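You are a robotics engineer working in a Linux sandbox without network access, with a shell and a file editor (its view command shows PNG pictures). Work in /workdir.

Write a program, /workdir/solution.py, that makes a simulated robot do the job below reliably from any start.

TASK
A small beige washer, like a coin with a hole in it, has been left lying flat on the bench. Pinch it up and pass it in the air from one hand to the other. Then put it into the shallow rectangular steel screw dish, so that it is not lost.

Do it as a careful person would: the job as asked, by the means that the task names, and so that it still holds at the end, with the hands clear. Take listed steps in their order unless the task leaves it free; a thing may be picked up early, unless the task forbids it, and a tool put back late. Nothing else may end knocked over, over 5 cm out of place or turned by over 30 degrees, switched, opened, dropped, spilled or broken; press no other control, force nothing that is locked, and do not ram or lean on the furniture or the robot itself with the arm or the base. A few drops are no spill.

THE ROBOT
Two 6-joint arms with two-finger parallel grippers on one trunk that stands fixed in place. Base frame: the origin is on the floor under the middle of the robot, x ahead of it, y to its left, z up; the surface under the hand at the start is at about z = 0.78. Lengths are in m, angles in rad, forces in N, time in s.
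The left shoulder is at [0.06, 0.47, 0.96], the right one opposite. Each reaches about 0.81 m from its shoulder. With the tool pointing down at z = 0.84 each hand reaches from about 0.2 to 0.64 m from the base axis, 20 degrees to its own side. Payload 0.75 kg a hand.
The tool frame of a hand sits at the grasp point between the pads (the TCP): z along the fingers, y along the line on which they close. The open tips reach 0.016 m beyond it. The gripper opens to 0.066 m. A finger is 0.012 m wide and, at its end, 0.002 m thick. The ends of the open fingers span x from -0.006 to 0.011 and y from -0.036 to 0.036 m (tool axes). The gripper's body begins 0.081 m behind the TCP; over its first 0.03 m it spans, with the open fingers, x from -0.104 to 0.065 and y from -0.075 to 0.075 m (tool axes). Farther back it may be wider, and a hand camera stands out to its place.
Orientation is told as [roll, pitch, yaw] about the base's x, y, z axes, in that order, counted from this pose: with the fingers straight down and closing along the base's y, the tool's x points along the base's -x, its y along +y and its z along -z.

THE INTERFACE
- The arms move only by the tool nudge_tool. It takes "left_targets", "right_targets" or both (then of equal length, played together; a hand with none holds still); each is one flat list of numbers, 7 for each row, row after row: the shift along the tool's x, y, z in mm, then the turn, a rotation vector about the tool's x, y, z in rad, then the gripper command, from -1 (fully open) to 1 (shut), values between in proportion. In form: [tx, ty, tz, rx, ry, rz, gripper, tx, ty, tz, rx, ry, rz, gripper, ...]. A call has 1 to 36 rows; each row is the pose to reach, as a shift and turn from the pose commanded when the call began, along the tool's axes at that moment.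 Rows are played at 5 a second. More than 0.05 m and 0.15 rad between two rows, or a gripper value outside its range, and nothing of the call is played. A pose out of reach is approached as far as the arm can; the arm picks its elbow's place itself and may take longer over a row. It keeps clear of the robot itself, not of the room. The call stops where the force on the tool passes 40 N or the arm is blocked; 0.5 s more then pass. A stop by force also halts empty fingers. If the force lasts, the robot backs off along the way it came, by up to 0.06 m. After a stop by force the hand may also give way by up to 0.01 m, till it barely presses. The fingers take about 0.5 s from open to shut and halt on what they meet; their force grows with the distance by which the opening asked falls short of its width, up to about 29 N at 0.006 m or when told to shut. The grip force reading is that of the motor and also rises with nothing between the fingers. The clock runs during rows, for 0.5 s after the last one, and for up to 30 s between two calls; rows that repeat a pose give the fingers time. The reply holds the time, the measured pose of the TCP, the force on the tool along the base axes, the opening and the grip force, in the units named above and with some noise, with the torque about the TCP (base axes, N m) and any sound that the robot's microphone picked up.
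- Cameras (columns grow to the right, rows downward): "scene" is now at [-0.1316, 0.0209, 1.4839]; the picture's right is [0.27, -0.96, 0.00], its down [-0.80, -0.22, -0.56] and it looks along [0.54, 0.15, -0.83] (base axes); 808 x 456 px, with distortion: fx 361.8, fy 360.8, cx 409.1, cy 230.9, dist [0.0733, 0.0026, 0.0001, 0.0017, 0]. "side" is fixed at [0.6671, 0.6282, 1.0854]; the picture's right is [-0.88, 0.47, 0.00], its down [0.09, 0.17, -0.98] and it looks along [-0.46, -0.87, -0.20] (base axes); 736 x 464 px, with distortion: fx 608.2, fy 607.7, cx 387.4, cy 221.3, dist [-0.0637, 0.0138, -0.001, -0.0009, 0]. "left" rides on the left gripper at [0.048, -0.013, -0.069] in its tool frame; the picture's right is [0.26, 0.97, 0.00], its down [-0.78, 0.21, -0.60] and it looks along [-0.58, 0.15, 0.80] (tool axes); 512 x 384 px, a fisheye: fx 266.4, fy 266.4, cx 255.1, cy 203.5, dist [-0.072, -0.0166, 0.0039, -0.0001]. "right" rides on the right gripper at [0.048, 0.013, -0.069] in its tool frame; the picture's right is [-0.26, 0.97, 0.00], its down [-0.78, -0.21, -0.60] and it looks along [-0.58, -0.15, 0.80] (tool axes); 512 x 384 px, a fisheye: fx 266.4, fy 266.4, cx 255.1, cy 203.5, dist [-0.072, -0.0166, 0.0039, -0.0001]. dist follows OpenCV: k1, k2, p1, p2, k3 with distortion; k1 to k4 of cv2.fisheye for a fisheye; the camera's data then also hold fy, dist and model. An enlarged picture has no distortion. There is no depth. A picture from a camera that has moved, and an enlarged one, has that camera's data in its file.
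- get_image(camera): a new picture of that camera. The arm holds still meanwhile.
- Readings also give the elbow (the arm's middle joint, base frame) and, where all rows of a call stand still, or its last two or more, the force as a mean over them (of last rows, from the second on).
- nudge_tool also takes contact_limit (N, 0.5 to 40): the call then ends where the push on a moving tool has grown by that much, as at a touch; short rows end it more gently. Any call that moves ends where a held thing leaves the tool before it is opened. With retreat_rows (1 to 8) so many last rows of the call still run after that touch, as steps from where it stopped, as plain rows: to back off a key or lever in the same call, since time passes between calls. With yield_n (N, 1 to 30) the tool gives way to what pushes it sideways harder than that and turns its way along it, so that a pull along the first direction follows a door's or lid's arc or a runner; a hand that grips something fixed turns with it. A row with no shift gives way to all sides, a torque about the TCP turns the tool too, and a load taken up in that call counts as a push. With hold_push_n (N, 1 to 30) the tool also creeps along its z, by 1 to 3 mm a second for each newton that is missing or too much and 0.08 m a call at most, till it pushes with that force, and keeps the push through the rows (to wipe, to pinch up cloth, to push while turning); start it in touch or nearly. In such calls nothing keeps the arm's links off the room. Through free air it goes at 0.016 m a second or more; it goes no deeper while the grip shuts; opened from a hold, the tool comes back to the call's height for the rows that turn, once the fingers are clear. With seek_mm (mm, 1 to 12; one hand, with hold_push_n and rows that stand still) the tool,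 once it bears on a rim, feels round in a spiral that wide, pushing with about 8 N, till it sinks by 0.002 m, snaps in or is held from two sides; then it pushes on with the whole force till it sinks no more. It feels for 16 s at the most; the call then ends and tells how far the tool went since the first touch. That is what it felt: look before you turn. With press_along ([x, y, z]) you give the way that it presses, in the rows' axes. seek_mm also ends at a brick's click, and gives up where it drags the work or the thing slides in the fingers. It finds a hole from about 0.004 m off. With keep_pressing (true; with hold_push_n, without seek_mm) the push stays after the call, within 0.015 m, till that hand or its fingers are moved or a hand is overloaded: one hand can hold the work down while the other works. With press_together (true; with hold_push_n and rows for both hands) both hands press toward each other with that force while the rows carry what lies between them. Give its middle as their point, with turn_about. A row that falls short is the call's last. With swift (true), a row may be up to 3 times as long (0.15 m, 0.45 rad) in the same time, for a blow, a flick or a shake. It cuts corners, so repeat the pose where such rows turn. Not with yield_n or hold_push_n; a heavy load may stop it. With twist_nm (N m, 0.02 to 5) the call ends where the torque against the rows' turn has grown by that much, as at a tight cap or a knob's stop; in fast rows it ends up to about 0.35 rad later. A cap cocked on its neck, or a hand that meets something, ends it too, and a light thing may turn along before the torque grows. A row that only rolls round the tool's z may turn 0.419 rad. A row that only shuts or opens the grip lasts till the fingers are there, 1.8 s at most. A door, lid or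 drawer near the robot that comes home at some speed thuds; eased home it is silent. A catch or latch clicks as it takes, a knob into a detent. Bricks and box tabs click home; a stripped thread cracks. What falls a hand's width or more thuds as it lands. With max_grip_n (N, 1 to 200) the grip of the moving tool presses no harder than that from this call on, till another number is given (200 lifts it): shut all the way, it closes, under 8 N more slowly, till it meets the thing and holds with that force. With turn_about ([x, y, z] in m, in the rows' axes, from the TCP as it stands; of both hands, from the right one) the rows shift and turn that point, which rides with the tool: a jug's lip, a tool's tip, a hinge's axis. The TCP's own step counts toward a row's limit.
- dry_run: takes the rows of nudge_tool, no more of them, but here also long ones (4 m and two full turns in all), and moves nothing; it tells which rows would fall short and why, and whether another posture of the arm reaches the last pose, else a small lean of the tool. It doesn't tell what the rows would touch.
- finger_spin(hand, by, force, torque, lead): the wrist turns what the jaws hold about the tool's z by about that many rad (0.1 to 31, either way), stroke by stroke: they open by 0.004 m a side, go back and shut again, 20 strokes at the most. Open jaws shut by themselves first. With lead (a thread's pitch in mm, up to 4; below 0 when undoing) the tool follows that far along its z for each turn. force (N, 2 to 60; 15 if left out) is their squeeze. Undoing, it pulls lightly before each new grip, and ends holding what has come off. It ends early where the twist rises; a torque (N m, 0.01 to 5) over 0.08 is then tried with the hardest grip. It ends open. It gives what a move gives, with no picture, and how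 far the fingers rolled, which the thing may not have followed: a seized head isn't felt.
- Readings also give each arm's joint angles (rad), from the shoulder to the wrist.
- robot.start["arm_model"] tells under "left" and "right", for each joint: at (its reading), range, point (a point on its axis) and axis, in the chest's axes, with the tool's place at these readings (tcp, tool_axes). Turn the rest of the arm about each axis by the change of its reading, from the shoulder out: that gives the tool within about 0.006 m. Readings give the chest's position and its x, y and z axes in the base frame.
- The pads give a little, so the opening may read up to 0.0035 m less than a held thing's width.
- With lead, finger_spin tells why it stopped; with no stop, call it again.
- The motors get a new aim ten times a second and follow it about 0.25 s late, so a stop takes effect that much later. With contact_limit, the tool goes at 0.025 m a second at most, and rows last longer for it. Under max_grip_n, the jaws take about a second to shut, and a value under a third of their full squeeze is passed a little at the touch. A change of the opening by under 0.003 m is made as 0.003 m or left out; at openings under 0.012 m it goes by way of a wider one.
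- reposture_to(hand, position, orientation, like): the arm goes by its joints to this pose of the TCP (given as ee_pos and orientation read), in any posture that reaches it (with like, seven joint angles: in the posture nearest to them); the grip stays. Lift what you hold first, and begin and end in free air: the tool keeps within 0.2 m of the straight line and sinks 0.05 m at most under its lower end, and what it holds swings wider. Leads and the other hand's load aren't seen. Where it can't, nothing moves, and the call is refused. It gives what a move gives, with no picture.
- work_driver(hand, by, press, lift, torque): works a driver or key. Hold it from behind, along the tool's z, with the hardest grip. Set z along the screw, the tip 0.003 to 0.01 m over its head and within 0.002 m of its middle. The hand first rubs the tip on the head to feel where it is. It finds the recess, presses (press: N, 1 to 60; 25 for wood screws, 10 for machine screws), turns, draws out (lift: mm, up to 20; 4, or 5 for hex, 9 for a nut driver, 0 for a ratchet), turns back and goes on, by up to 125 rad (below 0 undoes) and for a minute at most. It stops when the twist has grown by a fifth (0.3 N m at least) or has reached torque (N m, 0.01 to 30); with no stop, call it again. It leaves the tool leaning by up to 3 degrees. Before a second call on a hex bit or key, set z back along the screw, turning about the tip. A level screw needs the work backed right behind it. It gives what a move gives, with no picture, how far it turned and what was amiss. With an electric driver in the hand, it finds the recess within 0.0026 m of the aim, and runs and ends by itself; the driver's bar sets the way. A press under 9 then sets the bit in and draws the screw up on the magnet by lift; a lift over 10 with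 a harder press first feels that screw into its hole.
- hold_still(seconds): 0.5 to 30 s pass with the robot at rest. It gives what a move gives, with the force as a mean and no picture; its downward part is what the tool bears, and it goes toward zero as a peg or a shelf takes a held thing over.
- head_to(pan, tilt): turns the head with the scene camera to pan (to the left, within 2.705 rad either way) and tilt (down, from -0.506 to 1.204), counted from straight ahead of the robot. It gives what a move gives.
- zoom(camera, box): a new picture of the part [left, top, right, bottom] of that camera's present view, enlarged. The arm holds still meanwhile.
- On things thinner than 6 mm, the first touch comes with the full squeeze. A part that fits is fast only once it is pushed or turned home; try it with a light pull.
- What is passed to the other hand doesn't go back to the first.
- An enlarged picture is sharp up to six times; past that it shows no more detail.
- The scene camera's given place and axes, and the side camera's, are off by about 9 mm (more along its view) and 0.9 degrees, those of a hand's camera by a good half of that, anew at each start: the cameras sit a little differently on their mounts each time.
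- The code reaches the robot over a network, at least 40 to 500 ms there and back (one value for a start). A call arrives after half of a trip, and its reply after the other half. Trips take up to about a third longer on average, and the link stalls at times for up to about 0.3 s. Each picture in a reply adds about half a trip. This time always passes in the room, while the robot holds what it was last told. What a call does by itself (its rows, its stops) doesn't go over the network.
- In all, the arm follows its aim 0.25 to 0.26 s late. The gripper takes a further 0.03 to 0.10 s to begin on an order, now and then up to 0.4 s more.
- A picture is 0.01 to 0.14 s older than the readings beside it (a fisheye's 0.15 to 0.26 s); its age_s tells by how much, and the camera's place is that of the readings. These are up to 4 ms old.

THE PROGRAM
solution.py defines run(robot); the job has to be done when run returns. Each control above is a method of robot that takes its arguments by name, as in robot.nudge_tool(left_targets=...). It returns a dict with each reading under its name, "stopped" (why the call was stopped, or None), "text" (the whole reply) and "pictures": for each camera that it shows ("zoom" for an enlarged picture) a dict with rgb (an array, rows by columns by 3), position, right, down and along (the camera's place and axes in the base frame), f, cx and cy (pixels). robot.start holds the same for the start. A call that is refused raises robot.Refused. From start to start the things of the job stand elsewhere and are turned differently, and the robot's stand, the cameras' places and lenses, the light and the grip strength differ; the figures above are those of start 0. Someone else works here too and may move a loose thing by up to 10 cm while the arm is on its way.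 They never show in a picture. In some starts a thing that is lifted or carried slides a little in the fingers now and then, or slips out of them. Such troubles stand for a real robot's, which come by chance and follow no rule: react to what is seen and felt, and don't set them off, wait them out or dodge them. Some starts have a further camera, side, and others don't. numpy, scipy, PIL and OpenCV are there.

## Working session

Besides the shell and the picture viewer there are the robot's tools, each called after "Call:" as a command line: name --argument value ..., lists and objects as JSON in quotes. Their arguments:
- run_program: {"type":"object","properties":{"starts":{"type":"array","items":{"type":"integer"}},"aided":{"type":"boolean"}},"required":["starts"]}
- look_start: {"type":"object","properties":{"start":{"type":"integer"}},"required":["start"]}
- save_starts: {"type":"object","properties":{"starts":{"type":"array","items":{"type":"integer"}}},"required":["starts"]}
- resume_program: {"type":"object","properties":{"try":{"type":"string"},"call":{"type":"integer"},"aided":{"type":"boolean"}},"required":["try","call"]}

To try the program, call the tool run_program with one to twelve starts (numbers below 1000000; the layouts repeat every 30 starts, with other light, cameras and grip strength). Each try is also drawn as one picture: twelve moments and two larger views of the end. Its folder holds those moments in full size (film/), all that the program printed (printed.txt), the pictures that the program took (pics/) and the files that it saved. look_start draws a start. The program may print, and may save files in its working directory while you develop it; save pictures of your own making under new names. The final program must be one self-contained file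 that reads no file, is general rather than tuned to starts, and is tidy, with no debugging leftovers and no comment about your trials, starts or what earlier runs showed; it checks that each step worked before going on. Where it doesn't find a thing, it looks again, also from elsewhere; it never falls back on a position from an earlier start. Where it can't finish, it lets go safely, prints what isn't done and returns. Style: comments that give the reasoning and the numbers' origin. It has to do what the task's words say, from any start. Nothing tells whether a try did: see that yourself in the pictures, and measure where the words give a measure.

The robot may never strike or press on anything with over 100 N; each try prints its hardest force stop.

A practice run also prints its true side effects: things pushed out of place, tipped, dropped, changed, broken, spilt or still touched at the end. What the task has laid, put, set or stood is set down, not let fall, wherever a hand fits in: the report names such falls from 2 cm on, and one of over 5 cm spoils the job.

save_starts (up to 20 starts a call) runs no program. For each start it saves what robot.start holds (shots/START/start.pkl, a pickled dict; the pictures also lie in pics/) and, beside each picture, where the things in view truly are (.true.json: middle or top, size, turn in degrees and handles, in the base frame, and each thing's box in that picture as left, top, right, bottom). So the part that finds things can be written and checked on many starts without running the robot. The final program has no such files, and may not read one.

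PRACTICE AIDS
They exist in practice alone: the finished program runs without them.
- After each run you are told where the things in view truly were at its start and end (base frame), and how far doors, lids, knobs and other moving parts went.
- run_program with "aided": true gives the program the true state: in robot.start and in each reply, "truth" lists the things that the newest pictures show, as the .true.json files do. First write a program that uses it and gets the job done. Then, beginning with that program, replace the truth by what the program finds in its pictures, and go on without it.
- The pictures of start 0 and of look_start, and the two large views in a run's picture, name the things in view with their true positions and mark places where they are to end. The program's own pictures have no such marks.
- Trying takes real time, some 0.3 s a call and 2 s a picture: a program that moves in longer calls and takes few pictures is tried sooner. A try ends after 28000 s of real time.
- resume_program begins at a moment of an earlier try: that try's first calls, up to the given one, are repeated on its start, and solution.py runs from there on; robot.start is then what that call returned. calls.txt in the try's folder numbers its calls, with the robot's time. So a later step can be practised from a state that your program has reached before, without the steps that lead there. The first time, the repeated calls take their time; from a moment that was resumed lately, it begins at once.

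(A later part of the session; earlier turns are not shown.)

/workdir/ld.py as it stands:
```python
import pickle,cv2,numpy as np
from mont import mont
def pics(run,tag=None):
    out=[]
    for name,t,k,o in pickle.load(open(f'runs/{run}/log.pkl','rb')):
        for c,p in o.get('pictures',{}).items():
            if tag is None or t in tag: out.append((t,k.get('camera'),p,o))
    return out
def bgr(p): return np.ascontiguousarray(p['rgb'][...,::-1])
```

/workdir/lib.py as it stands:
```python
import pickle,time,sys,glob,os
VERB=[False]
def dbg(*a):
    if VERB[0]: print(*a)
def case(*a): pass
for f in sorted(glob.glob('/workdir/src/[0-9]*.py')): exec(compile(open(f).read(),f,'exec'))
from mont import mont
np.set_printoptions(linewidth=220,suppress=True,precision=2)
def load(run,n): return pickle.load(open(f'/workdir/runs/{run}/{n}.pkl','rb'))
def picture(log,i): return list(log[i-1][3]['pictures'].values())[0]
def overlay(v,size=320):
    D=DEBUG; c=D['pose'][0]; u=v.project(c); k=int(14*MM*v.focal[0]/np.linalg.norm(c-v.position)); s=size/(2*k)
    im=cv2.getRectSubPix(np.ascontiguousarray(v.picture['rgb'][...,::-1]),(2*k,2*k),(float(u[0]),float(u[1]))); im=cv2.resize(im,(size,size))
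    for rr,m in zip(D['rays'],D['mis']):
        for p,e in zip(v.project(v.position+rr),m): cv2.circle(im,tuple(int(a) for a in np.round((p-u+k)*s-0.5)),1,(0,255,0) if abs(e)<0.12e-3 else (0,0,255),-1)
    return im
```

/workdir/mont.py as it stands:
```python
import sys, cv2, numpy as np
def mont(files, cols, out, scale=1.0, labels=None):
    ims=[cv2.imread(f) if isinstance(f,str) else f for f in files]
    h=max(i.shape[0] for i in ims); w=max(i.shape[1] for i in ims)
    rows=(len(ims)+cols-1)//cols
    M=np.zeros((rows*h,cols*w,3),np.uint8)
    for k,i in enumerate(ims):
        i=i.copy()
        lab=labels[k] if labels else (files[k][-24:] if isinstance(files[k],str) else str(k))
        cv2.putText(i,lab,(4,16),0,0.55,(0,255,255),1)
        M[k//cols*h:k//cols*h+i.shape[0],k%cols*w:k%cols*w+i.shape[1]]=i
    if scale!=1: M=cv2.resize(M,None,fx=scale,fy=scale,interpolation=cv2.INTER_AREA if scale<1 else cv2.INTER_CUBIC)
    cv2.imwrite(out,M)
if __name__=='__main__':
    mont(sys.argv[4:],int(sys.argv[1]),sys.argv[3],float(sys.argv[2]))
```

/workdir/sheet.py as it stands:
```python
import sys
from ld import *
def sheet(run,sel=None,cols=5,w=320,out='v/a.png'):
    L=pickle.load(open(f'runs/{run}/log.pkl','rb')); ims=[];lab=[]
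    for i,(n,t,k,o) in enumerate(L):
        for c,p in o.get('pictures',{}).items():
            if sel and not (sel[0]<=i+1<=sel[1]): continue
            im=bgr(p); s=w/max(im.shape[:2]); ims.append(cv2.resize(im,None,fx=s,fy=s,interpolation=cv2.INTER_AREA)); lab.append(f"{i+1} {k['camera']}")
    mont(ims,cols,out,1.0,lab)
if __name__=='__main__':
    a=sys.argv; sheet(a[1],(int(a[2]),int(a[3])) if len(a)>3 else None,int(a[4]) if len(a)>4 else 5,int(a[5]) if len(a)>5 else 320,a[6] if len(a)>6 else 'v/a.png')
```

Call:
run_program --starts '[2,7,8,15]' --aided true

```text
start 2: the program ran to its end; ended at 148 s after 76 calls; force stops 2, the hardest at 40 N; side effects: fan tipped; fan was pushed out of place; floor washer is still touched; fan is still touched; picture: runs/010_start2/film.png
truly, at the start (base frame, m): washer middle [0.379, 0.011, 0.781], turned -48.0 degrees; screw dish top [0.49, 0.0, 0.783], turned -90.0 degrees; fan rotor middle [0.397, -0.26, 0.885], turned to -0.0 degrees (shut 0.0, open 360.0); scorched fuse middle [0.321, -0.13, 0.783], turned -60.0 degrees; battery middle [0.3, -0.062, 0.787], turned 5.0 degrees; fume fan switch middle [0.359, -0.215, 0.802], turned to -12.0 degrees (shut -12.0, open 12.0); fume fan middle [0.4, -0.26, 0.867], turned -90.0 degrees; battery middle [0.3, 0.012, 0.787], turned -10.0 degrees; screw dish middle [0.49, 0.0, 0.787], turned -90.0 degrees; bench power supply switch middle [0.564, -0.224, 0.814], turned to -12.0 degrees (shut -12.0, open 12.0); fume fan plug middle [0.44, -0.403, 0.88], turned 180.0 degrees; black test lead middle [0.349, 0.189, 0.789]; voltage dial middle [0.556, -0.278, 0.813], turned to 0.0 degrees (shut 0.0, open 270.0); fume fan cord middle [0.429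, -0.37, 0.802]; soldering iron cord middle [0.623, -0.081, 0.785]; red test lead middle [0.317, 0.319, 0.793]
truly, at the end (base frame, m): washer middle [0.363, 0.056, 1.027], turned -22.0 degrees; screw dish top [0.49, 0.0, 0.783], turned -90.0 degrees; fume fan switch middle [0.452, -0.248, 0.845], turned to -12.0 degrees (shut -12.0, open 12.0); fume fan cord middle [0.446, -0.392, 0.807]; fume fan middle [0.515, -0.306, 0.871], turned -101.0 degrees; fume fan plug middle [0.44, -0.403, 0.88], turned 179.0 degrees; fan rotor middle [0.523, -0.307, 0.887], turned to 4.1 degrees (shut 0.0, open 360.0); bench power supply switch middle [0.564, -0.224, 0.814], turned to -12.0 degrees (shut -12.0, open 12.0); scorched fuse middle [0.321, -0.13, 0.783], turned -60.0 degrees; bench power supply middle [0.622, -0.26, 0.835], turned -90.0 degrees; battery middle [0.3, 0.012, 0.787], turned -10.0 degrees; black test lead middle [0.349, 0.189, 0.789]; battery middle [0.3, -0.062, 0.787], turned 5.0 degrees; screw dish middle [0.49, 0.0, 0.787], turned -90.0 degrees; bench power supply plug middle [0.67, -0.403, 0.88], turned 180.0 degrees; soldering iron cord middle [0.623, -0.081, 0.785]
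truly, parts that move: fan rotor turns from 0 (shut) to 360 (open) degrees: -0 at the start, -0 to 4.5 on the way, 4.1 at the end; fume fan switch turns from -12 (shut) to 12 (open) degrees: -12 at the start, -12 to -12 on the way, -12 at the end; bench power supply switch turns from -12 (shut) to 12 (open) degrees: -12 at the start, -12 to -12 on the way, -12 at the end; voltage dial turns from 0 (shut) to 270 (open) degrees: 0 at the start, 0 to 0 on the way, 0 at the end; multimeter dial turns from 0 (shut) to 324 (open) degrees: 0 at the start, 0 to 0 on the way, 0 at the end
Setback: the right arm was stopped: stopped in row 26 (right hand): the force on the tool passed its limit at 40 N (the readings are from after the stop); the commanded pose is now the measured one
Setback: the right arm was stopped: it fell short
Setback: the right arm was stopped: it fell short
Setback: the right arm was stopped: stopped in row 23 (right hand): the force on the tool passed its limit at 40 N (the readings are from after the stop); the commanded pose is now the measured one
Not done

start 7: the program ran to its end; ended at 150 s after 88 calls; force stops 0; side effects: none; picture: runs/010_start7/film.png
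truly, at the start (base frame, m): washer middle [0.415, -0.041, 0.781], turned -82.0 degrees; screw dish top [0.49, 0.0, 0.783], turned -90.0 degrees; fan rotor middle [0.397, -0.26, 0.885], turned to -0.0 degrees (shut 0.0, open 360.0); fume fan middle [0.4, -0.26, 0.867], turned -90.0 degrees; black test lead middle [0.349, 0.189, 0.789]; fume fan switch middle [0.359, -0.215, 0.802], turned to -12.0 degrees (shut -12.0, open 12.0); black test probe middle [0.511, 0.26, 0.785], turned -148.0 degrees; fork terminal middle [0.46, 0.292, 0.785], turned -90.0 degrees; scorched fuse middle [0.321, -0.13, 0.783], turned -60.0 degrees; red test lead middle [0.317, 0.319, 0.793]; fume fan plug middle [0.44, -0.403, 0.88], turned 180.0 degrees; red meter plug middle [0.351, 0.359, 0.812], turned -84.0 degrees; black meter plug middle [0.338, 0.358, 0.812], turned -84.0 degrees; battery middle [0.3, 0.012, 0.787], turned -10.0 degrees; battery middle [0.3, -0.062, 0.787], turned 5.0 degrees; multimeter dial middle [0.381, 0.388, 0.81], turned to 0.0 degrees (shut 0.0, open 324.0)
truly, at the end (base frame, m): washer middle [0.407, -0.014, 0.781], turned -134.0 degrees; screw dish top [0.45, -0.005, 0.783], turned -70.0 degrees; fan rotor middle [0.396, -0.261, 0.885], turned to 0.3 degrees (shut 0.0, open 360.0); black meter plug middle [0.338, 0.358, 0.812], turned -84.0 degrees; red meter plug middle [0.351, 0.359, 0.812], turned -84.0 degrees; fume fan middle [0.399, -0.261, 0.867], turned -89.0 degrees; fume fan plug middle [0.44, -0.403, 0.88], turned 180.0 degrees; red test lead middle [0.317, 0.319, 0.793]; multimeter dial middle [0.381, 0.388, 0.81], turned to 0.0 degrees (shut 0.0, open 324.0); fume fan switch middle [0.358, -0.217, 0.802], turned to -12.0 degrees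 (shut -12.0, open 12.0); red test probe middle [0.391, 0.435, 0.81], turned -91.0 degrees; black test lead middle [0.349, 0.189, 0.789]; multimeter middle [0.386, 0.389, 0.794], turned -84.0 degrees; fume fan cord middle [0.429, -0.37, 0.802]; scorched fuse middle [0.321, -0.13, 0.783], turned -60.0 degrees; fork terminal middle [0.46, 0.292, 0.785], turned -90.0 degrees
truly, parts that move: fan rotor turns from 0 (shut) to 360 (open) degrees: -0 at the start, -0 to 0.3 on the way, 0.3 at the end; fume fan switch turns from -12 (shut) to 12 (open) degrees: -12 at the start, -12 to -12 on the way, -12 at the end; multimeter dial turns from 0 (shut) to 324 (open) degrees: 0 at the start, 0 to 0 on the way, 0 at the end; bench power supply switch turns from -12 (shut) to 12 (open) degrees: -12 at the start, -12 to -12 on the way, -12 at the end; voltage dial turns from 0 (shut) to 270 (open) degrees: 0 at the start, 0 to 0 on the way, 0 at the end; soldering station switch turns from -12 (shut) to 12 (open) degrees: -12 at the start, -12 to -12 on the way, -12 at the end
Setback: the washer isn't seen in the dish
Setback: the washer isn't to be seen
Setback: the left arm was stopped: it fell short
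Setback: the washer isn't to be seen
Not done

start 8: the program ran to its end; ended at 190 s after 80 calls; force stops 1, the hardest at 40 N; side effects: fan was pushed out of place; floor washer is still touched; picture: runs/010_start8/film.png
truly, at the start (base frame, m): washer middle [0.398, 0.063, 0.781], turned -97.0 degrees; screw dish top [0.49, 0.05, 0.783], turned -90.0 degrees; fan rotor middle [0.397, -0.21, 0.885], turned to -0.0 degrees (shut 0.0, open 360.0); fume fan middle [0.4, -0.21, 0.867], turned -90.0 degrees; fume fan switch middle [0.359, -0.165, 0.802], turned to -12.0 degrees (shut -12.0, open 12.0); black test lead middle [0.349, 0.239, 0.789]; scorched fuse middle [0.321, -0.08, 0.783], turned -60.0 degrees; battery middle [0.3, 0.062, 0.787], turned -10.0 degrees; battery middle [0.3, -0.012, 0.787], turned 5.0 degrees; screw dish middle [0.49, 0.05, 0.787], turned -90.0 degrees; red test lead middle [0.317, 0.369, 0.793]; fume fan plug middle [0.44, -0.353, 0.88], turned -180.0 degrees; bench power supply switch middle [0.564, -0.174, 0.814], turned to -12.0 degrees (shut -12.0, open 12.0); black meter plug middle [0.338, 0.408, 0.812], turned -84.0 degrees; red meter plug middle [0.351, 0.409, 0.812], turned -84.0 degrees; black test probe middle [0.511, 0.31, 0.785], turned -148.0 degrees
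truly, at the end (base frame, m): washer middle [0.363, 0.115, 1.03], turned -23.0 degrees; screw dish top [0.49, 0.05, 0.783], turned -90.0 degrees; screw dish middle [0.49, 0.05, 0.787], turned -90.0 degrees; battery middle [0.3, 0.062, 0.787], turned -10.0 degrees; black test lead middle [0.349, 0.239, 0.789]; battery middle [0.3, -0.012, 0.787], turned 5.0 degrees; scorched fuse middle [0.321, -0.08, 0.783], turned -60.0 degrees; soldering iron cord middle [0.623, -0.031, 0.785]; fan rotor middle [0.416, -0.257, 0.885], turned to 0.3 degrees (shut 0.0, open 360.0); fume fan switch middle [0.389, -0.205, 0.802], turned to -12.0 degrees (shut -12.0, open 12.0); black test probe middle [0.511, 0.31, 0.785], turned -148.0 degrees; pliers middle [0.607, 0.185, 0.788], turned -98.0 degrees; red test lead middle [0.317, 0.369, 0.793]; fork terminal middle [0.46, 0.342, 0.785], turned -90.0 degrees; fume fan middle [0.419, -0.258, 0.867], turned -103.0 degrees; black meter plug middle [0.338, 0.408, 0.812], turned -84.0 degrees
truly, parts that move: fan rotor turns from 0 (shut) to 360 (open) degrees: -0 at the start, -0 to 0.3 on the way, 0.3 at the end; fume fan switch turns from -12 (shut) to 12 (open) degrees: -12 at the start, -12 to -12 on the way, -12 at the end; bench power supply switch turns from -12 (shut) to 12 (open) degrees: -12 at the start, -12 to -12 on the way, -12 at the end; voltage dial turns from 0 (shut) to 270 (open) degrees: 0 at the start, 0 to 0 on the way, 0 at the end; multimeter dial turns from 0 (shut) to 324 (open) degrees: 0 at the start, 0 to 0 on the way, 0 at the end
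Setback: the washer is no longer where it was
Setback: the right arm was stopped: it fell short
Setback: the right arm was stopped: stopped in row 24 (right hand): the force on the tool passed its limit at 40 N (the readings are from after the stop); the commanded pose is now the measured one
Setback: the taking hand doesn't see the washer
Not done

start 15: the program ran to its end; ended at 118 s after 56 calls; force stops 0; side effects: floor washer is still touched; picture: runs/010_start15/film.png
truly, at the start (base frame, m): washer middle [0.318, -0.05, 0.781], turned 161.0 degrees; screw dish top [0.44, -0.05, 0.783], turned -90.0 degrees; fan rotor middle [0.347, -0.31, 0.885], turned to -0.0 degrees (shut 0.0, open 360.0); black test lead middle [0.299, 0.139, 0.789]; fume fan middle [0.35, -0.31, 0.867], turned -90.0 degrees; battery middle [0.25, -0.038, 0.787], turned -10.0 degrees; screw dish middle [0.44, -0.05, 0.787], turned -90.0 degrees; fume fan switch middle [0.309, -0.265, 0.802], turned to -12.0 degrees (shut -12.0, open 12.0); black test probe middle [0.461, 0.21, 0.785], turned -148.0 degrees; fork terminal middle [0.41, 0.242, 0.785], turned -90.0 degrees; fume fan plug middle [0.39, -0.453, 0.88], turned -180.0 degrees; scorched fuse middle [0.271, -0.18, 0.783], turned -60.0 degrees; battery middle [0.25, -0.112, 0.787], turned 5.0 degrees; bench power supply switch middle [0.514, -0.274, 0.814], turned to -12.0 degrees (shut -12.0, open 12.0); red test lead middle [0.267, 0.269, 0.793]; pliers middle [0.557, 0.085, 0.788], turned -98.0 degrees
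truly, at the end (base frame, m): washer middle [0.379, 0.125, 0.972], turned 1.0 degrees; screw dish top [0.44, -0.05, 0.783], turned -90.0 degrees; black test lead middle [0.299, 0.139, 0.789]; battery middle [0.25, -0.038, 0.787], turned -10.0 degrees; black test probe middle [0.461, 0.21, 0.785], turned -148.0 degrees; screw dish middle [0.44, -0.05, 0.787], turned -90.0 degrees; fork terminal middle [0.41, 0.242, 0.785], turned -90.0 degrees; battery middle [0.25, -0.112, 0.787], turned 5.0 degrees; red meter plug middle [0.301, 0.309, 0.812], turned -84.0 degrees; red test lead middle [0.267, 0.269, 0.793]; black meter plug middle [0.288, 0.308, 0.812], turned -84.0 degrees; pliers middle [0.557, 0.085, 0.788], turned -98.0 degrees; multimeter dial middle [0.331, 0.338, 0.81], turned to 0.0 degrees (shut 0.0, open 324.0); mains filter board middle [0.453, 0.309, 0.787], turned -148.0 degrees; multimeter middle [0.336, 0.339, 0.794], turned -84.0 degrees; lighter lever middle [0.491, 0.311, 0.786], slid to -0.0 (shut 0.0, open 0.003)
truly, parts that move: fan rotor turns from 0 (shut) to 360 (open) degrees: -0 at the start, -0 to -0 on the way, -0 at the end; fume fan switch turns from -12 (shut) to 12 (open) degrees: -12 at the start, -12 to -12 on the way, -12 at the end; bench power supply switch turns from -12 (shut) to 12 (open) degrees: -12 at the start, -12 to -12 on the way, -12 at the end; voltage dial turns from 0 (shut) to 270 (open) degrees: 0 at the start, 0 to 0 on the way, 0 at the end; multimeter dial turns from 0 (shut) to 324 (open) degrees: 0 at the start, 0 to 0 on the way, 0 at the end; lighter lever slides from 0 (shut) to 3 (open) mm: -0 at the start, -0 to -0 on the way, -0 at the end
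Setback: the washer is no longer where it was
Setback: the taking hand doesn't see the washer
Setback: the taking hand doesn't see the washer
Setback: the taking hand doesn't see the washer
Not done
```

```bash
cd /workdir; for s in 2 7 8 15; do echo; echo == $s; grep -v -e '   meeting' -e '  move' -e guess -e '  seen' -e '   fit' runs/010_start$s/dbg.txt | cut -c1-420; done
```

```text
== 2
[5] survey [(0.26580563, array([0.384, 0.02 , 0.783]), True), (0.10478548, array([ 0.593, -0.171,  0.783]), False), (0.092428066, array([0.478, 0.045, 0.783]), False), (0.09056332, array([0.597, 0.033, 0.783]), False), (0.088076115, array([ 0.619, -0.266,  0.783]), True)] 0.8098 [0.494 0.01  0.794] 1.571
[5] plans [(1.6021019189764985, 'left', -5.0), (1.636505332518757, 'right', -10.0)]
[8]  mount right (array([ 2.686, -0.751,  0.675]), array([ -3.677, -11.759,  96.231]))
[10]  mount right (array([ 2.55 , -0.453,  0.32 ]), array([ -3.671, -11.827,  96.611]))
[14]  mount left (array([5.111, 5.643, 1.668]), array([ -4.843, -18.843,  95.117]))
[16]  mount left (array([5.021, 5.934, 1.267]), array([ -4.854, -18.924,  95.555]))
[29] landed miss [-1.2  -0.96  1.01] roll -0.6442 z 0.7858 lean -5
[31] lifted 0.0162
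[42] STOP clock: 97.4
left_ee_pos: [0.3729, 0.071, 1.0334]
left_orientation: [-1.526, 0.783, -0.272]
left_wrist_force: [-3.3, 1.4, 0.4]
left_torque: [0.08, -0.07, 0.19]
left_opening: 0.0162
left_gripper_force: 26.8
left_joint angles: [0.51, 0.428, 0.0, 1.738, 1.66, 1.384, 0.182]
left_elbow: [0.2158, 0.3829, 1.2079]
right_ee_pos: [0.4442, -0.2549, 0.8447]
right_orientation: [0.266, -0.15, -0.545]
right_wrist_force: [-2.8, 0.0, -4.3]
right_torque: [0.28, -0.25, 0.09]
right_opening: 0.0399
right_gripper_force: 0.0
right_joint angles: [0.508, 0.316, 0.0, 1.948, 0.009, 0.574, 1.025]
right_elbow: [0.1909, -0.3969, 1.2272]
right joints allow a turn about the tool's z of: [1.92, -4.014]
chest position: [0.0003, -0.0, 0.96]
chest axes: [[1.0, -0.0001, 0.0], [0.0001, 1.0, 0.0], [0.0, 0.0, 1.0]]
head pan, tilt: [0.0, 0.949]
stops so far: 1, the hardest at 40 N
stopped in row 26 (right hand): the force on the tool passed its limit at 40 N (the readings are from after the stop); the commanded pose is now the measured one [ 0.2   0.   -0.    0.49  0.    0.02]
[43] SETBACK the right arm was stopped: stopped in row 26 (right hand): the force on the tool passed its limit at 40 N (the readings are from after the stop); the commanded pose is now the measured one
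[53] STOP clock: 115.1
left_ee_pos: [0.3767, 0.0698, 1.0184]
left_orientation: [-1.498, 0.806, -0.248]
left_wrist_force: [-4.4, 2.0, 2.8]
left_torque: [-0.13, 0.07, -0.07]
left_opening: 0.0162
left_gripper_force: 26.8
left_joint angles: [0.51, 0.457, 0.0, 1.733, 1.651, 1.374, 0.185]
left_elbow: [0.2221, 0.379, 1.203]
right_ee_pos: [0.3451, 0.038, 1.013]
right_orientation: [-1.648, 0.636, 2.63]
right_wrist_force: [-6.4, -12.4, 3.5]
right_torque: [-0.15, -0.04, 0.07]
right_opening: 0.0399
right_gripper_force: 0.0
right_joint angles: [1.035, 0.4, 0.0, 1.958, 3.051, 0.852, 0.997]
right_elbow: [0.1479, -0.3222, 1.2129]
right hand out of reach, approached as far as the arm can: row 3 (row 3: joint 4 at its end (1 is at the shoulder); short by 0.001 m and 0.07 rad)
right joints allow a turn about the tool's z of: [1.92, -4.014]
chest position: [0.0002, 0.0001, 0.96]
chest axes: [[1.0, 0.0, 0.0], [0.0, 1.0, 0.0], [0.0, 0.0, 1.0]]
head pan, tilt: [0.0, 0.949]
stops so far: 1, the hardest at 40 N [-1.14  0.01  0.01 -4.73  0.02  0.01]
[54] SETBACK the right arm was stopped: it fell short
[64] STOP clock: 128.8
left_ee_pos: [0.3744, 0.0697, 1.0243]
left_orientation: [-1.506, 0.791, -0.249]
left_wrist_force: [7.8, -3.3, -4.2]
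left_torque: [-0.02, 0.07, -0.1]
left_opening: 0.0162
left_gripper_force: 27.0
left_joint angles: [0.511, 0.442, 0.0, 1.742, 1.658, 1.368, 0.175]
left_elbow: [0.219, 0.3809, 1.206]
right_ee_pos: [0.3498, 0.0349, 1.0202]
right_orientation: [-1.595, 0.6, 2.644]
right_wrist_force: [-5.2, -10.7, 1.1]
right_torque: [0.2, -0.23, 0.06]
right_opening: 0.0399
right_gripper_force: 0.1
right_joint angles: [1.03, 0.363, 0.0, 1.953, 3.06, 0.768, 1.03]
right_elbow: [0.1429, -0.3309, 1.2191]
right hand out of reach, approached as far as the arm can: row 4 (row 4: joint 4 at its end (1 is at the shoulder); short by 0.001 m and 0.122 rad)
right joints allow a turn about the tool's z of: [1.92, -4.014]
chest position: [0.0002, 0.0001, 0.96]
chest axes: [[1.0, 0.0, 0.0], [0.0, 1.0, 0.0], [0.0, 0.0, 1.0]]
head pan, tilt: [0.0, 0.949]
stops so far: 1, the hardest at 40 N [-0.83  0.    0.01 -3.77  0.14  0.02]
[65] SETBACK the right arm was stopped: it fell short
[75] STOP clock: 146.3
left_ee_pos: [0.3723, 0.0701, 1.0298]
left_orientation: [-1.504, 0.78, -0.26]
left_wrist_force: [-2.9, 2.2, 0.5]
left_torque: [0.12, -0.03, 0.14]
left_opening: 0.0162
left_gripper_force: 26.7
left_joint angles: [0.513, 0.429, 0.0, 1.738, 1.649, 1.374, 0.18]
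left_elbow: [0.216, 0.3818, 1.208]
right_ee_pos: [0.4082, -0.31, 0.8117]
right_orientation: [0.035, 0.059, -0.593]
right_wrist_force: [-3.1, 0.7, -0.8]
right_torque: [-0.21, -0.64, 0.17]
right_opening: 0.0399
right_gripper_force: 0.2
right_joint angles: [0.394, 0.375, 0.0, 1.953, 0.096, 0.819, 0.922]
right_elbow: [0.2132, -0.406, 1.217]
right joints allow a turn about the tool's z of: [2.094, -4.014]
chest position: [0.0001, 0.0001, 0.96]
chest axes: [[1.0, 0.0, 0.0001], [0.0, 1.0, -0.0001], [-0.0001, 0.0001, 1.0]]
head pan, tilt: [0.0, 0.949]
stops so far: 2, the hardest at 40 N
stopped in row 23 (right hand): the force on the tool passed its limit at 40 N (the readings are from after the stop); the commanded pose is now the measured one [ 0.55  0.01  0.    2.12  0.04 -0.06]
[76] SETBACK the right arm was stopped: stopped in row 23 (right hand): the force on the tool passed its limit at 40 N (the readings are from after the stop); the commanded pose is now the measured one
[76] cpu 29.38

== 7
[5] survey [(0.27122125, array([ 0.388, -0.061,  0.783]), True), (0.12183713, array([ 0.558, -0.205,  0.783]), False), (0.107305825, array([0.484, 0.326, 0.783]), False), (0.098533124, array([ 0.581, -0.302,  0.783]), True), (0.09765401, array([ 0.517, -0.09 ,  0.783]), False)] 0.8375 [ 0.461 -0.021  0.794] 1.571
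[5] plans [(2.000362081149347, 'left', -20.0), (1.1561364297443757, 'right', 0.0)]
[8]  mount left (array([ 1.204,  2.418, 11.701]), array([ -0.045, -15.803,  85.082]))
[10]  mount left (array([ 1.53 ,  2.565, 11.54 ]), array([ -0.05 , -15.845,  85.265]))
[14]  mount right (array([ 3.978, -0.408,  0.37 ]), array([ -5.206, -13.162,  96.385]))
[16]  mount right (array([ 4.148, -0.044,  0.28 ]), array([ -5.211, -13.173,  96.531]))
[27] landed miss [-3.41 -1.19  1.13] roll -0.133 z 0.7784 lean 0
[35] landed miss [-0.1   0.3   1.21] roll 0.7451 z 0.7784 lean 0
[37] lifted 0.0164
[49] meeting miss [-2.15 -1.37 -0.25]
[51] meeting miss [ 0.34  0.13 -1.26]
[52] taken 0.016 0.0162
[59] dish 0.8504 [499.5  -6.  770. ] 1.571
[61] dish 0.6032 [495.  -9. 776.] 1.571
[65] released at [415.13 -14.02 790.92] floor [405.  -9. 765.]
[67] dish 0.5312 [447.01  -6.13 788.  ] 1.71
[68] in dish (array([-40.848,  -9.209,  -5.22 ]), False)
[68] SETBACK the washer isn't seen in the dish
[72] survey [(0.1151971, array([ 0.558, -0.205,  0.783]), False), (0.10453664, array([0.484, 0.326, 0.783]), False), (0.10048291, array([ 0.58 , -0.301,  0.783]), True), (0.09493953, array([ 0.517, -0.09 ,  0.783]), False), (0.086021915, array([ 0.509, -0.283,  0.783]), False)] 0.9194 [ 0.419 -0.026  0.794] 1.885
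[77] SETBACK the washer isn't to be seen
[78] STOP clock: 143.3
left_ee_pos: [0.2352, 0.312, 1.0833]
left_orientation: [-0.047, -0.031, 0.005]
left_wrist_force: [-5.9, 6.5, -9.3]
left_torque: [-0.3, -0.19, -0.04]
left_opening: 0.0262
left_gripper_force: 0.0
left_joint angles: [0.721, -0.44, 0.0, 1.925, 0.016, 1.602, 0.726]
left_elbow: [0.004, 0.5192, 1.257]
right_ee_pos: [0.2457, -0.306, 1.0979]
right_orientation: [-0.065, 0.018, -0.014]
right_wrist_force: [-0.9, -0.8, -0.5]
right_torque: [-0.04, 0.02, -0.03]
right_opening: 0.066
right_gripper_force: 0.1
right_joint angles: [0.75, -0.323, 0.0, 1.78, -0.035, 1.742, 0.759]
right_elbow: [0.0321, -0.4968, 1.2629]
left joints allow a turn about the tool's z of: [3.665, -2.269]
chest position: [0.0, -0.0, 0.9599]
chest axes: [[1.0, 0.0, 0.0], [0.0, 1.0, 0.0], [0.0, 0.0, 1.0]]
head pan, tilt: [0.002, 0.948] [-0.02 -0.12  0.16  0.01 -0.11 -0.01]
[79] SETBACK the left arm was stopped: it fell short
[83] survey [(0.12050191, array([ 0.558, -0.205,  0.783]), False), (0.10523468, array([0.484, 0.326, 0.783]), False), (0.09748368, array([ 0.58 , -0.301,  0.783]), True), (0.09616897, array([ 0.517, -0.09 ,  0.783]), False), (0.089214265, array([ 0.509, -0.283,  0.783]), False)] 0.9178 [ 0.419 -0.026  0.794] 1.885
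[88] SETBACK the washer isn't to be seen
[88] cpu 34.44

== 8
[5] survey [(0.267789, array([0.4  , 0.08 , 0.783]), True), (0.110617235, array([ 0.594, -0.117,  0.783]), False), (0.09939784, array([0.597, 0.035, 0.783]), False), (0.090317436, array([ 0.67 , -0.271,  0.783]), False), (0.08335502, array([ 0.555, -0.174,  0.783]), False)] 0.8609 [0.489 0.066 0.794] 1.571
[5] plans [(4.523460947784703, 'left', 0.0), (3.1938487833010836, 'right', -25.0)]
[8]  mount left (array([ 0.743,  1.57 , -2.549]), array([  0.199, -14.202,  99.452]))
[10]  mount left (array([ 0.665,  1.754, -2.709]), array([  0.201, -14.206,  99.639]))
[14]  mount right (array([-2.617,  2.273, 11.226]), array([  2.283, -14.743,  85.707]))
[16]  mount right (array([-2.562,  2.321, 11.083]), array([  2.286, -14.798,  85.848]))
[23] SETBACK the washer is no longer where it was
[27] survey [(0.2626966, array([0.433, 0.128, 0.783]), True), (0.114655934, array([ 0.594, -0.117,  0.783]), False), (0.09581966, array([0.597, 0.035, 0.783]), False), (0.09072267, array([ 0.67 , -0.271,  0.783]), False), (0.08298912, array([ 0.555, -0.174,  0.783]), False)] 0.8595 [0.489 0.066 0.794] 1.571
[27] plans [(4.311705353173751, 'left', 0.0), (11.781635176079694, 'right', -40.0)]
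[40] landed miss [-1.73 -1.11  1.25] roll 0.08667 z 0.7808 lean 0
[42] lifted 0.0165
[54] meeting miss [ 20.97 -33.09  20.34]
[55] STOP clock: 151.4
left_ee_pos: [0.3737, 0.1307, 1.0342]
left_orientation: [-1.601, 0.782, -0.416]
left_wrist_force: [6.0, -2.6, -4.9]
left_torque: [0.13, -0.08, 0.05]
left_opening: 0.0163
left_gripper_force: 24.5
left_joint angles: [0.379, 0.429, 0.0, 1.778, 1.58, 1.597, 0.145]
left_elbow: [0.2259, 0.4042, 1.2081]
right_ee_pos: [0.3479, 0.0914, 1.007]
right_orientation: [-1.466, 0.688, 2.775]
right_wrist_force: [3.7, -12.7, 2.9]
right_torque: [-0.56, -1.48, 1.18]
right_opening: 0.04
right_gripper_force: 0.0
right_joint angles: [1.079, 0.473, 0.0, 1.73, 3.032, 0.553, 0.97]
right_elbow: [0.1499, -0.3031, 1.2002]
right hand out of reach, approached as far as the arm can: row 5 (row 5: joint 4 at its end (1 is at the shoulder); short by 0.001 m and 0.052 rad)
right joints allow a turn about the tool's z of: [1.92, -4.014]
chest position: [-0.0002, -0.0, 0.9601]
chest axes: [[1.0, 0.0, 0.0], [0.0, 1.0, 0.0], [0.0, 0.0, 1.0]]
head pan, tilt: [0.0, 0.949] [-0.16 -0.01  0.   -0.84  0.04  0.01]
[56] SETBACK the right arm was stopped: it fell short
[66] STOP clock: 168.9
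left_ee_pos: [0.3752, 0.1331, 1.0289]
left_orientation: [-1.616, 0.789, -0.443]
left_wrist_force: [0.1, 0.3, 0.2]
left_torque: [-0.06, -0.02, 0.0]
left_opening: 0.0163
left_gripper_force: 24.8
left_joint angles: [0.372, 0.452, 0.0, 1.766, 1.573, 1.621, 0.141]
left_elbow: [0.2319, 0.4028, 1.2039]
right_ee_pos: [0.352, -0.0272, 0.9093]
right_orientation: [0.409, 0.9, -0.819]
right_wrist_force: [1.3, 1.0, 1.1]
right_torque: [-0.02, 0.08, 0.33]
right_opening: 0.04
right_gripper_force: 0.0
right_joint angles: [0.707, 0.485, 0.0, 1.705, 1.241, 0.892, 0.909]
right_elbow: [0.2061, -0.345, 1.1979]
right joints allow a turn about the tool's z of: [2.094, -3.84]
chest position: [-0.0002, -0.0001, 0.9601]
chest axes: [[1.0, -0.0001, 0.0], [0.0001, 1.0, 0.0], [0.0, 0.0, 1.0]]
head pan, tilt: [0.0, 0.949]
stops so far: 1, the hardest at 40 N
stopped in row 24 (right hand): the force on the tool passed its limit at 40 N (the readings are from after the stop); the commanded pose is now the measured one [ 0.48  0.01 -0.    1.25 -0.15 -0.02]
[67] SETBACK the right arm was stopped: stopped in row 24 (right hand): the force on the tool passed its limit at 40 N (the readings are from after the stop); the commanded pose is now the measured one
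[78] meeting miss [ 33.74 -37.02  21.88]
[80] SETBACK the taking hand doesn't see the washer
[80] cpu 70.55

== 15
[5] survey [(0.2609042, array([ 0.324, -0.05 ,  0.783]), True), (0.09943152, array([ 0.551, -0.238,  0.783]), False), (0.09891482, array([ 0.318, -0.272,  0.783]), True), (0.09659343, array([ 0.673, -0.059,  0.783]), False), (0.094917156, array([0.469, 0.306, 0.783]), False)] 0.9134 [ 0.446 -0.051  0.794] 1.571
[5] plans [(0.5547478854357663, 'left', -10.0), (1.6153697470265311, 'right', 0.0)]
[8]  mount right (array([ 4.295, -1.952,  3.39 ]), array([ -5.188, -10.985,  93.465]))
[10]  mount right (array([ 4.452, -1.746,  2.941]), array([ -5.2  , -11.08 ,  93.935]))
[14]  mount left (array([-0.882,  4.299, 11.185]), array([  1.523, -17.483,  85.638]))
[16]  mount left (array([-0.79 ,  4.383, 10.76 ]), array([  1.519, -17.586,  86.058]))
[21] SETBACK the washer is no longer where it was
[25] survey [(0.24503054, array([ 0.247, -0.079,  0.783]), True), (0.101171866, array([ 0.318, -0.272,  0.783]), True), (0.100603834, array([ 0.551, -0.238,  0.783]), False), (0.09709309, array([0.469, 0.306, 0.783]), False), (0.09448252, array([ 0.673, -0.059,  0.783]), False)] 0.911 [ 0.446 -0.051  0.794] 1.571
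[25] plans [(0.5790084216233609, 'left', -10.0), (1.6963061260353947, 'right', 0.0)]
[38] landed miss [-1.44 -1.38  0.9 ] roll -0.2321 z 0.7815 lean -10
[40] lifted 0.0165
[46] SETBACK the taking hand doesn't see the washer
[51] SETBACK the taking hand doesn't see the washer
[56] SETBACK the taking hand doesn't see the washer
[56] cpu 29.53
```

```bash
cd /workdir; sed -n '/lifted/,$p' runs/010_start15/dbg.txt | head -22; python3 - <<'E'
from lib import *
from xlib import truth
L=load('010_start7','log'); last={}
for i,(n,_,k,o) in enumerate(L):
    T=o.get('truth'); 
    if T:
        for t in T:
            if t['name'] in('fume fan','screw dish') and 'centre' in t:
                v=(t['centre'],t['yaw'])
                if last.get(t['name'])!=v: print(i+1,n,k.get('camera'),t['name'],v); last[t['name']]=v
    if n=='nudge_tool':
        x=[l for l in o['text'].split('\n') if not l.startswith(('left_','right_','chest','head','clock')) and 'allow a turn' not in l]
        if x: print(i+1,x)
E
grep -n 'move\|meeting' runs/010_start7/dbg.txt | sed -n '18,48p' | cut -c1-150; python3 sheet.py 010_start15 41 51 4 400
```

```text
[40] lifted 0.0165
[41]    guess 0.5595 [ 0.4  -0.82  1.42]
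[41]    fit 69 101 [-0.66  0.88  1.33 -0.11 -0.08]
[41]    seen (array([ 1.677, -0.243, 10.248]), array([-11.601,  -7.371, -55.623]))
[41]    meeting 55.64 0.14 0 0 -1
[41]    meeting 22.37 0.14 0 0.4 -1
[41]    meeting 6.015 0.14 0.06 0.4 -1
[41]    meeting 3.111 0.14 0.12 0 -1
[41]    meeting 1.52 0.19 0.12 0 -1
[42]   move left err mrad [ 2.713 -8.057 -3.883  2.88   2.631  4.814] tip [ 0.085 -1.249  5.507] F [10.5, -7.2, -8.4]
[43]    guess 0.4697 [ 0.42 -1.35 -0.74]
[43]    fit 72 89 [-0.46  1.14  0.78 -0.02  0.03]
[43]    seen (array([ 1.775, -0.216, 10.438]), array([-11.956,  -5.515, -55.762]))
[45]   move right err mrad [ 0.701 -0.909 -6.895 -6.901 -0.779  4.41 ] tip [-0.325  1.26   2.208] F [-7.1, -9.8, 4.6]
[46]    guess 0.4609 [38.   -8.16 19.98]
[46]    fit 0 38 [ 0.21 -1.52  0.09  0.19  0.05]
[46]    seen None
[46] SETBACK the taking hand doesn't see the washer
[46]    meeting 55.64 0.14 0 0 -1
[46]    meeting 22.37 0.14 0 0.4 -1
[46]    meeting 6.015 0.14 0.06 0.4 -1
[46]    meeting 3.111 0.14 0.12 0 -1
1 nudge_tool None fume fan ([0.4, -0.26, 0.867], -90.0)
6 nudge_tool None screw dish ([0.49, 0.0, 0.787], -90.0)
58 nudge_tool None fume fan ([0.399, -0.261, 0.867], -89.0)
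62 nudge_tool None screw dish ([0.452, -0.005, 0.787], -70.0)
64 nudge_tool None screw dish ([0.451, -0.005, 0.787], -70.0)
65 ["left hand out of reach, approached as far as the arm can: row 1 (row 1: the arm can't take that pose from this posture; short by 0.0 m and 0.052 rad)"]
66 nudge_tool None screw dish ([0.45, -0.005, 0.787], -70.0)
44:[37]   move right err mrad [ 0.     2.386 -0.    -0.     0.     0.   ] tip [-1.409 -0.427 -1.11 ] F [5.1, 4.9, -6.9]
49:[38]    meeting 34.41 0.14 0 0 -1
50:[38]    meeting 34.41 0.14 0 0 1
51:[38]    meeting 9.569 0.14 0 0.4 -1
52:[38]    meeting 8.992 0.14 0.06 0 1
53:[38]    meeting 2.896 0.14 0.06 0.4 -1
54:[38]    meeting 2.423 0.14 0.06 0.4 1
55:[38]    meeting 1.505 0.14 0.12 0 -1
56:[38]    meeting 1.373 0.14 0.12 0 1
57:[39]   move right err mrad [ -0.484  -0.      6.448   1.377 -14.591  -0.573] tip [ 1.985 -0.684  2.511] F [11.8, 12.9, -7.7]
61:[42]   move left err mrad [-1.535  3.554 -9.899  3.1   10.277  5.7  ] tip [ 2.803 -0.101  2.597] F [3.3, -1.2, 5.3]
65:[44]   move left err mrad [  3.534   1.416 -17.248  -0.078  -4.203   9.146] tip [ 3.314 -2.707  2.135] F [-9.9, 5.7, 6.7]
69:[46]   move left err mrad [ 1.653  4.005 -6.128  5.757 -3.966 -3.766] tip [ 2.253 -1.011 -0.623] F [-3.5, 1.6, -10.3]
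73:[48]   move left err mrad [-0.912 -0.    -0.    -5.721  2.963  0.   ] tip [ 0.312 -0.43   3.073] F [-2.3, 2.0, -8.0]
77:[49] meeting miss [-2.15 -1.37 -0.25]
78:[50]   move left err mrad [ 0.    -0.    -0.     0.732 -4.465 -0.   ] tip [ 0.326 -1.203  0.274] F [-1.9, 1.9, -8.4]
82:[51] meeting miss [ 0.34  0.13 -1.26]
84:[54]   move right err mrad [  6.684  -8.673  -0.717  -0.036 -19.85    4.748] tip [-0.714  2.414  1.967] F [11.1, 15.1, -9.4]
85:[56]   move right err mrad [ -0.    -25.838   0.     -0.      0.      0.   ] tip [-4.227 -6.156  1.285] F [0.9, 0.0, 6.1]
89:[58]   move left err mrad [ -2.685   2.027  -4.298  -5.159   2.258 -10.463] tip [2.367 1.19  0.236] F [-13.8, 18.0, -1.5]
91:[60]   move left err mrad [-5.313 -6.863 13.811  0.3   -6.761 -5.205] tip [ 1.313  3.421 -0.18 ] F [-17.6, 18.5, 1.5]
93:[62]   move left err mrad [ -8.461   2.729 -12.905  -4.795  11.958  -1.146] tip [5.693 2.258 1.955] F [14.8, -17.9, -0.6]
97:[64]   move left err mrad [  0.    -18.814   0.     -0.     -0.      0.   ] tip [ 1.197 -2.061  8.739] F [-2.5, 5.7, 12.7]
99:[66]   move left err mrad [  0.    -30.571   0.     -0.     -0.      0.   ] tip [-10.232   5.358 -10.35 ] F [11.2, -14.8, -6.0]
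106:[69]   move left err mrad [  -6.891 -113.083  161.382    8.313 -100.866   -3.202] tip [-15.856  13.934 -20.962] F [8.8, -9.2, 6.4]
141:[80]   move left err mrad [4.702 8.427 7.676 4.02  5.308 8.798] tip [-2.497 -0.527 -4.35 ] F [-7.0, 7.1, -9.5]
```

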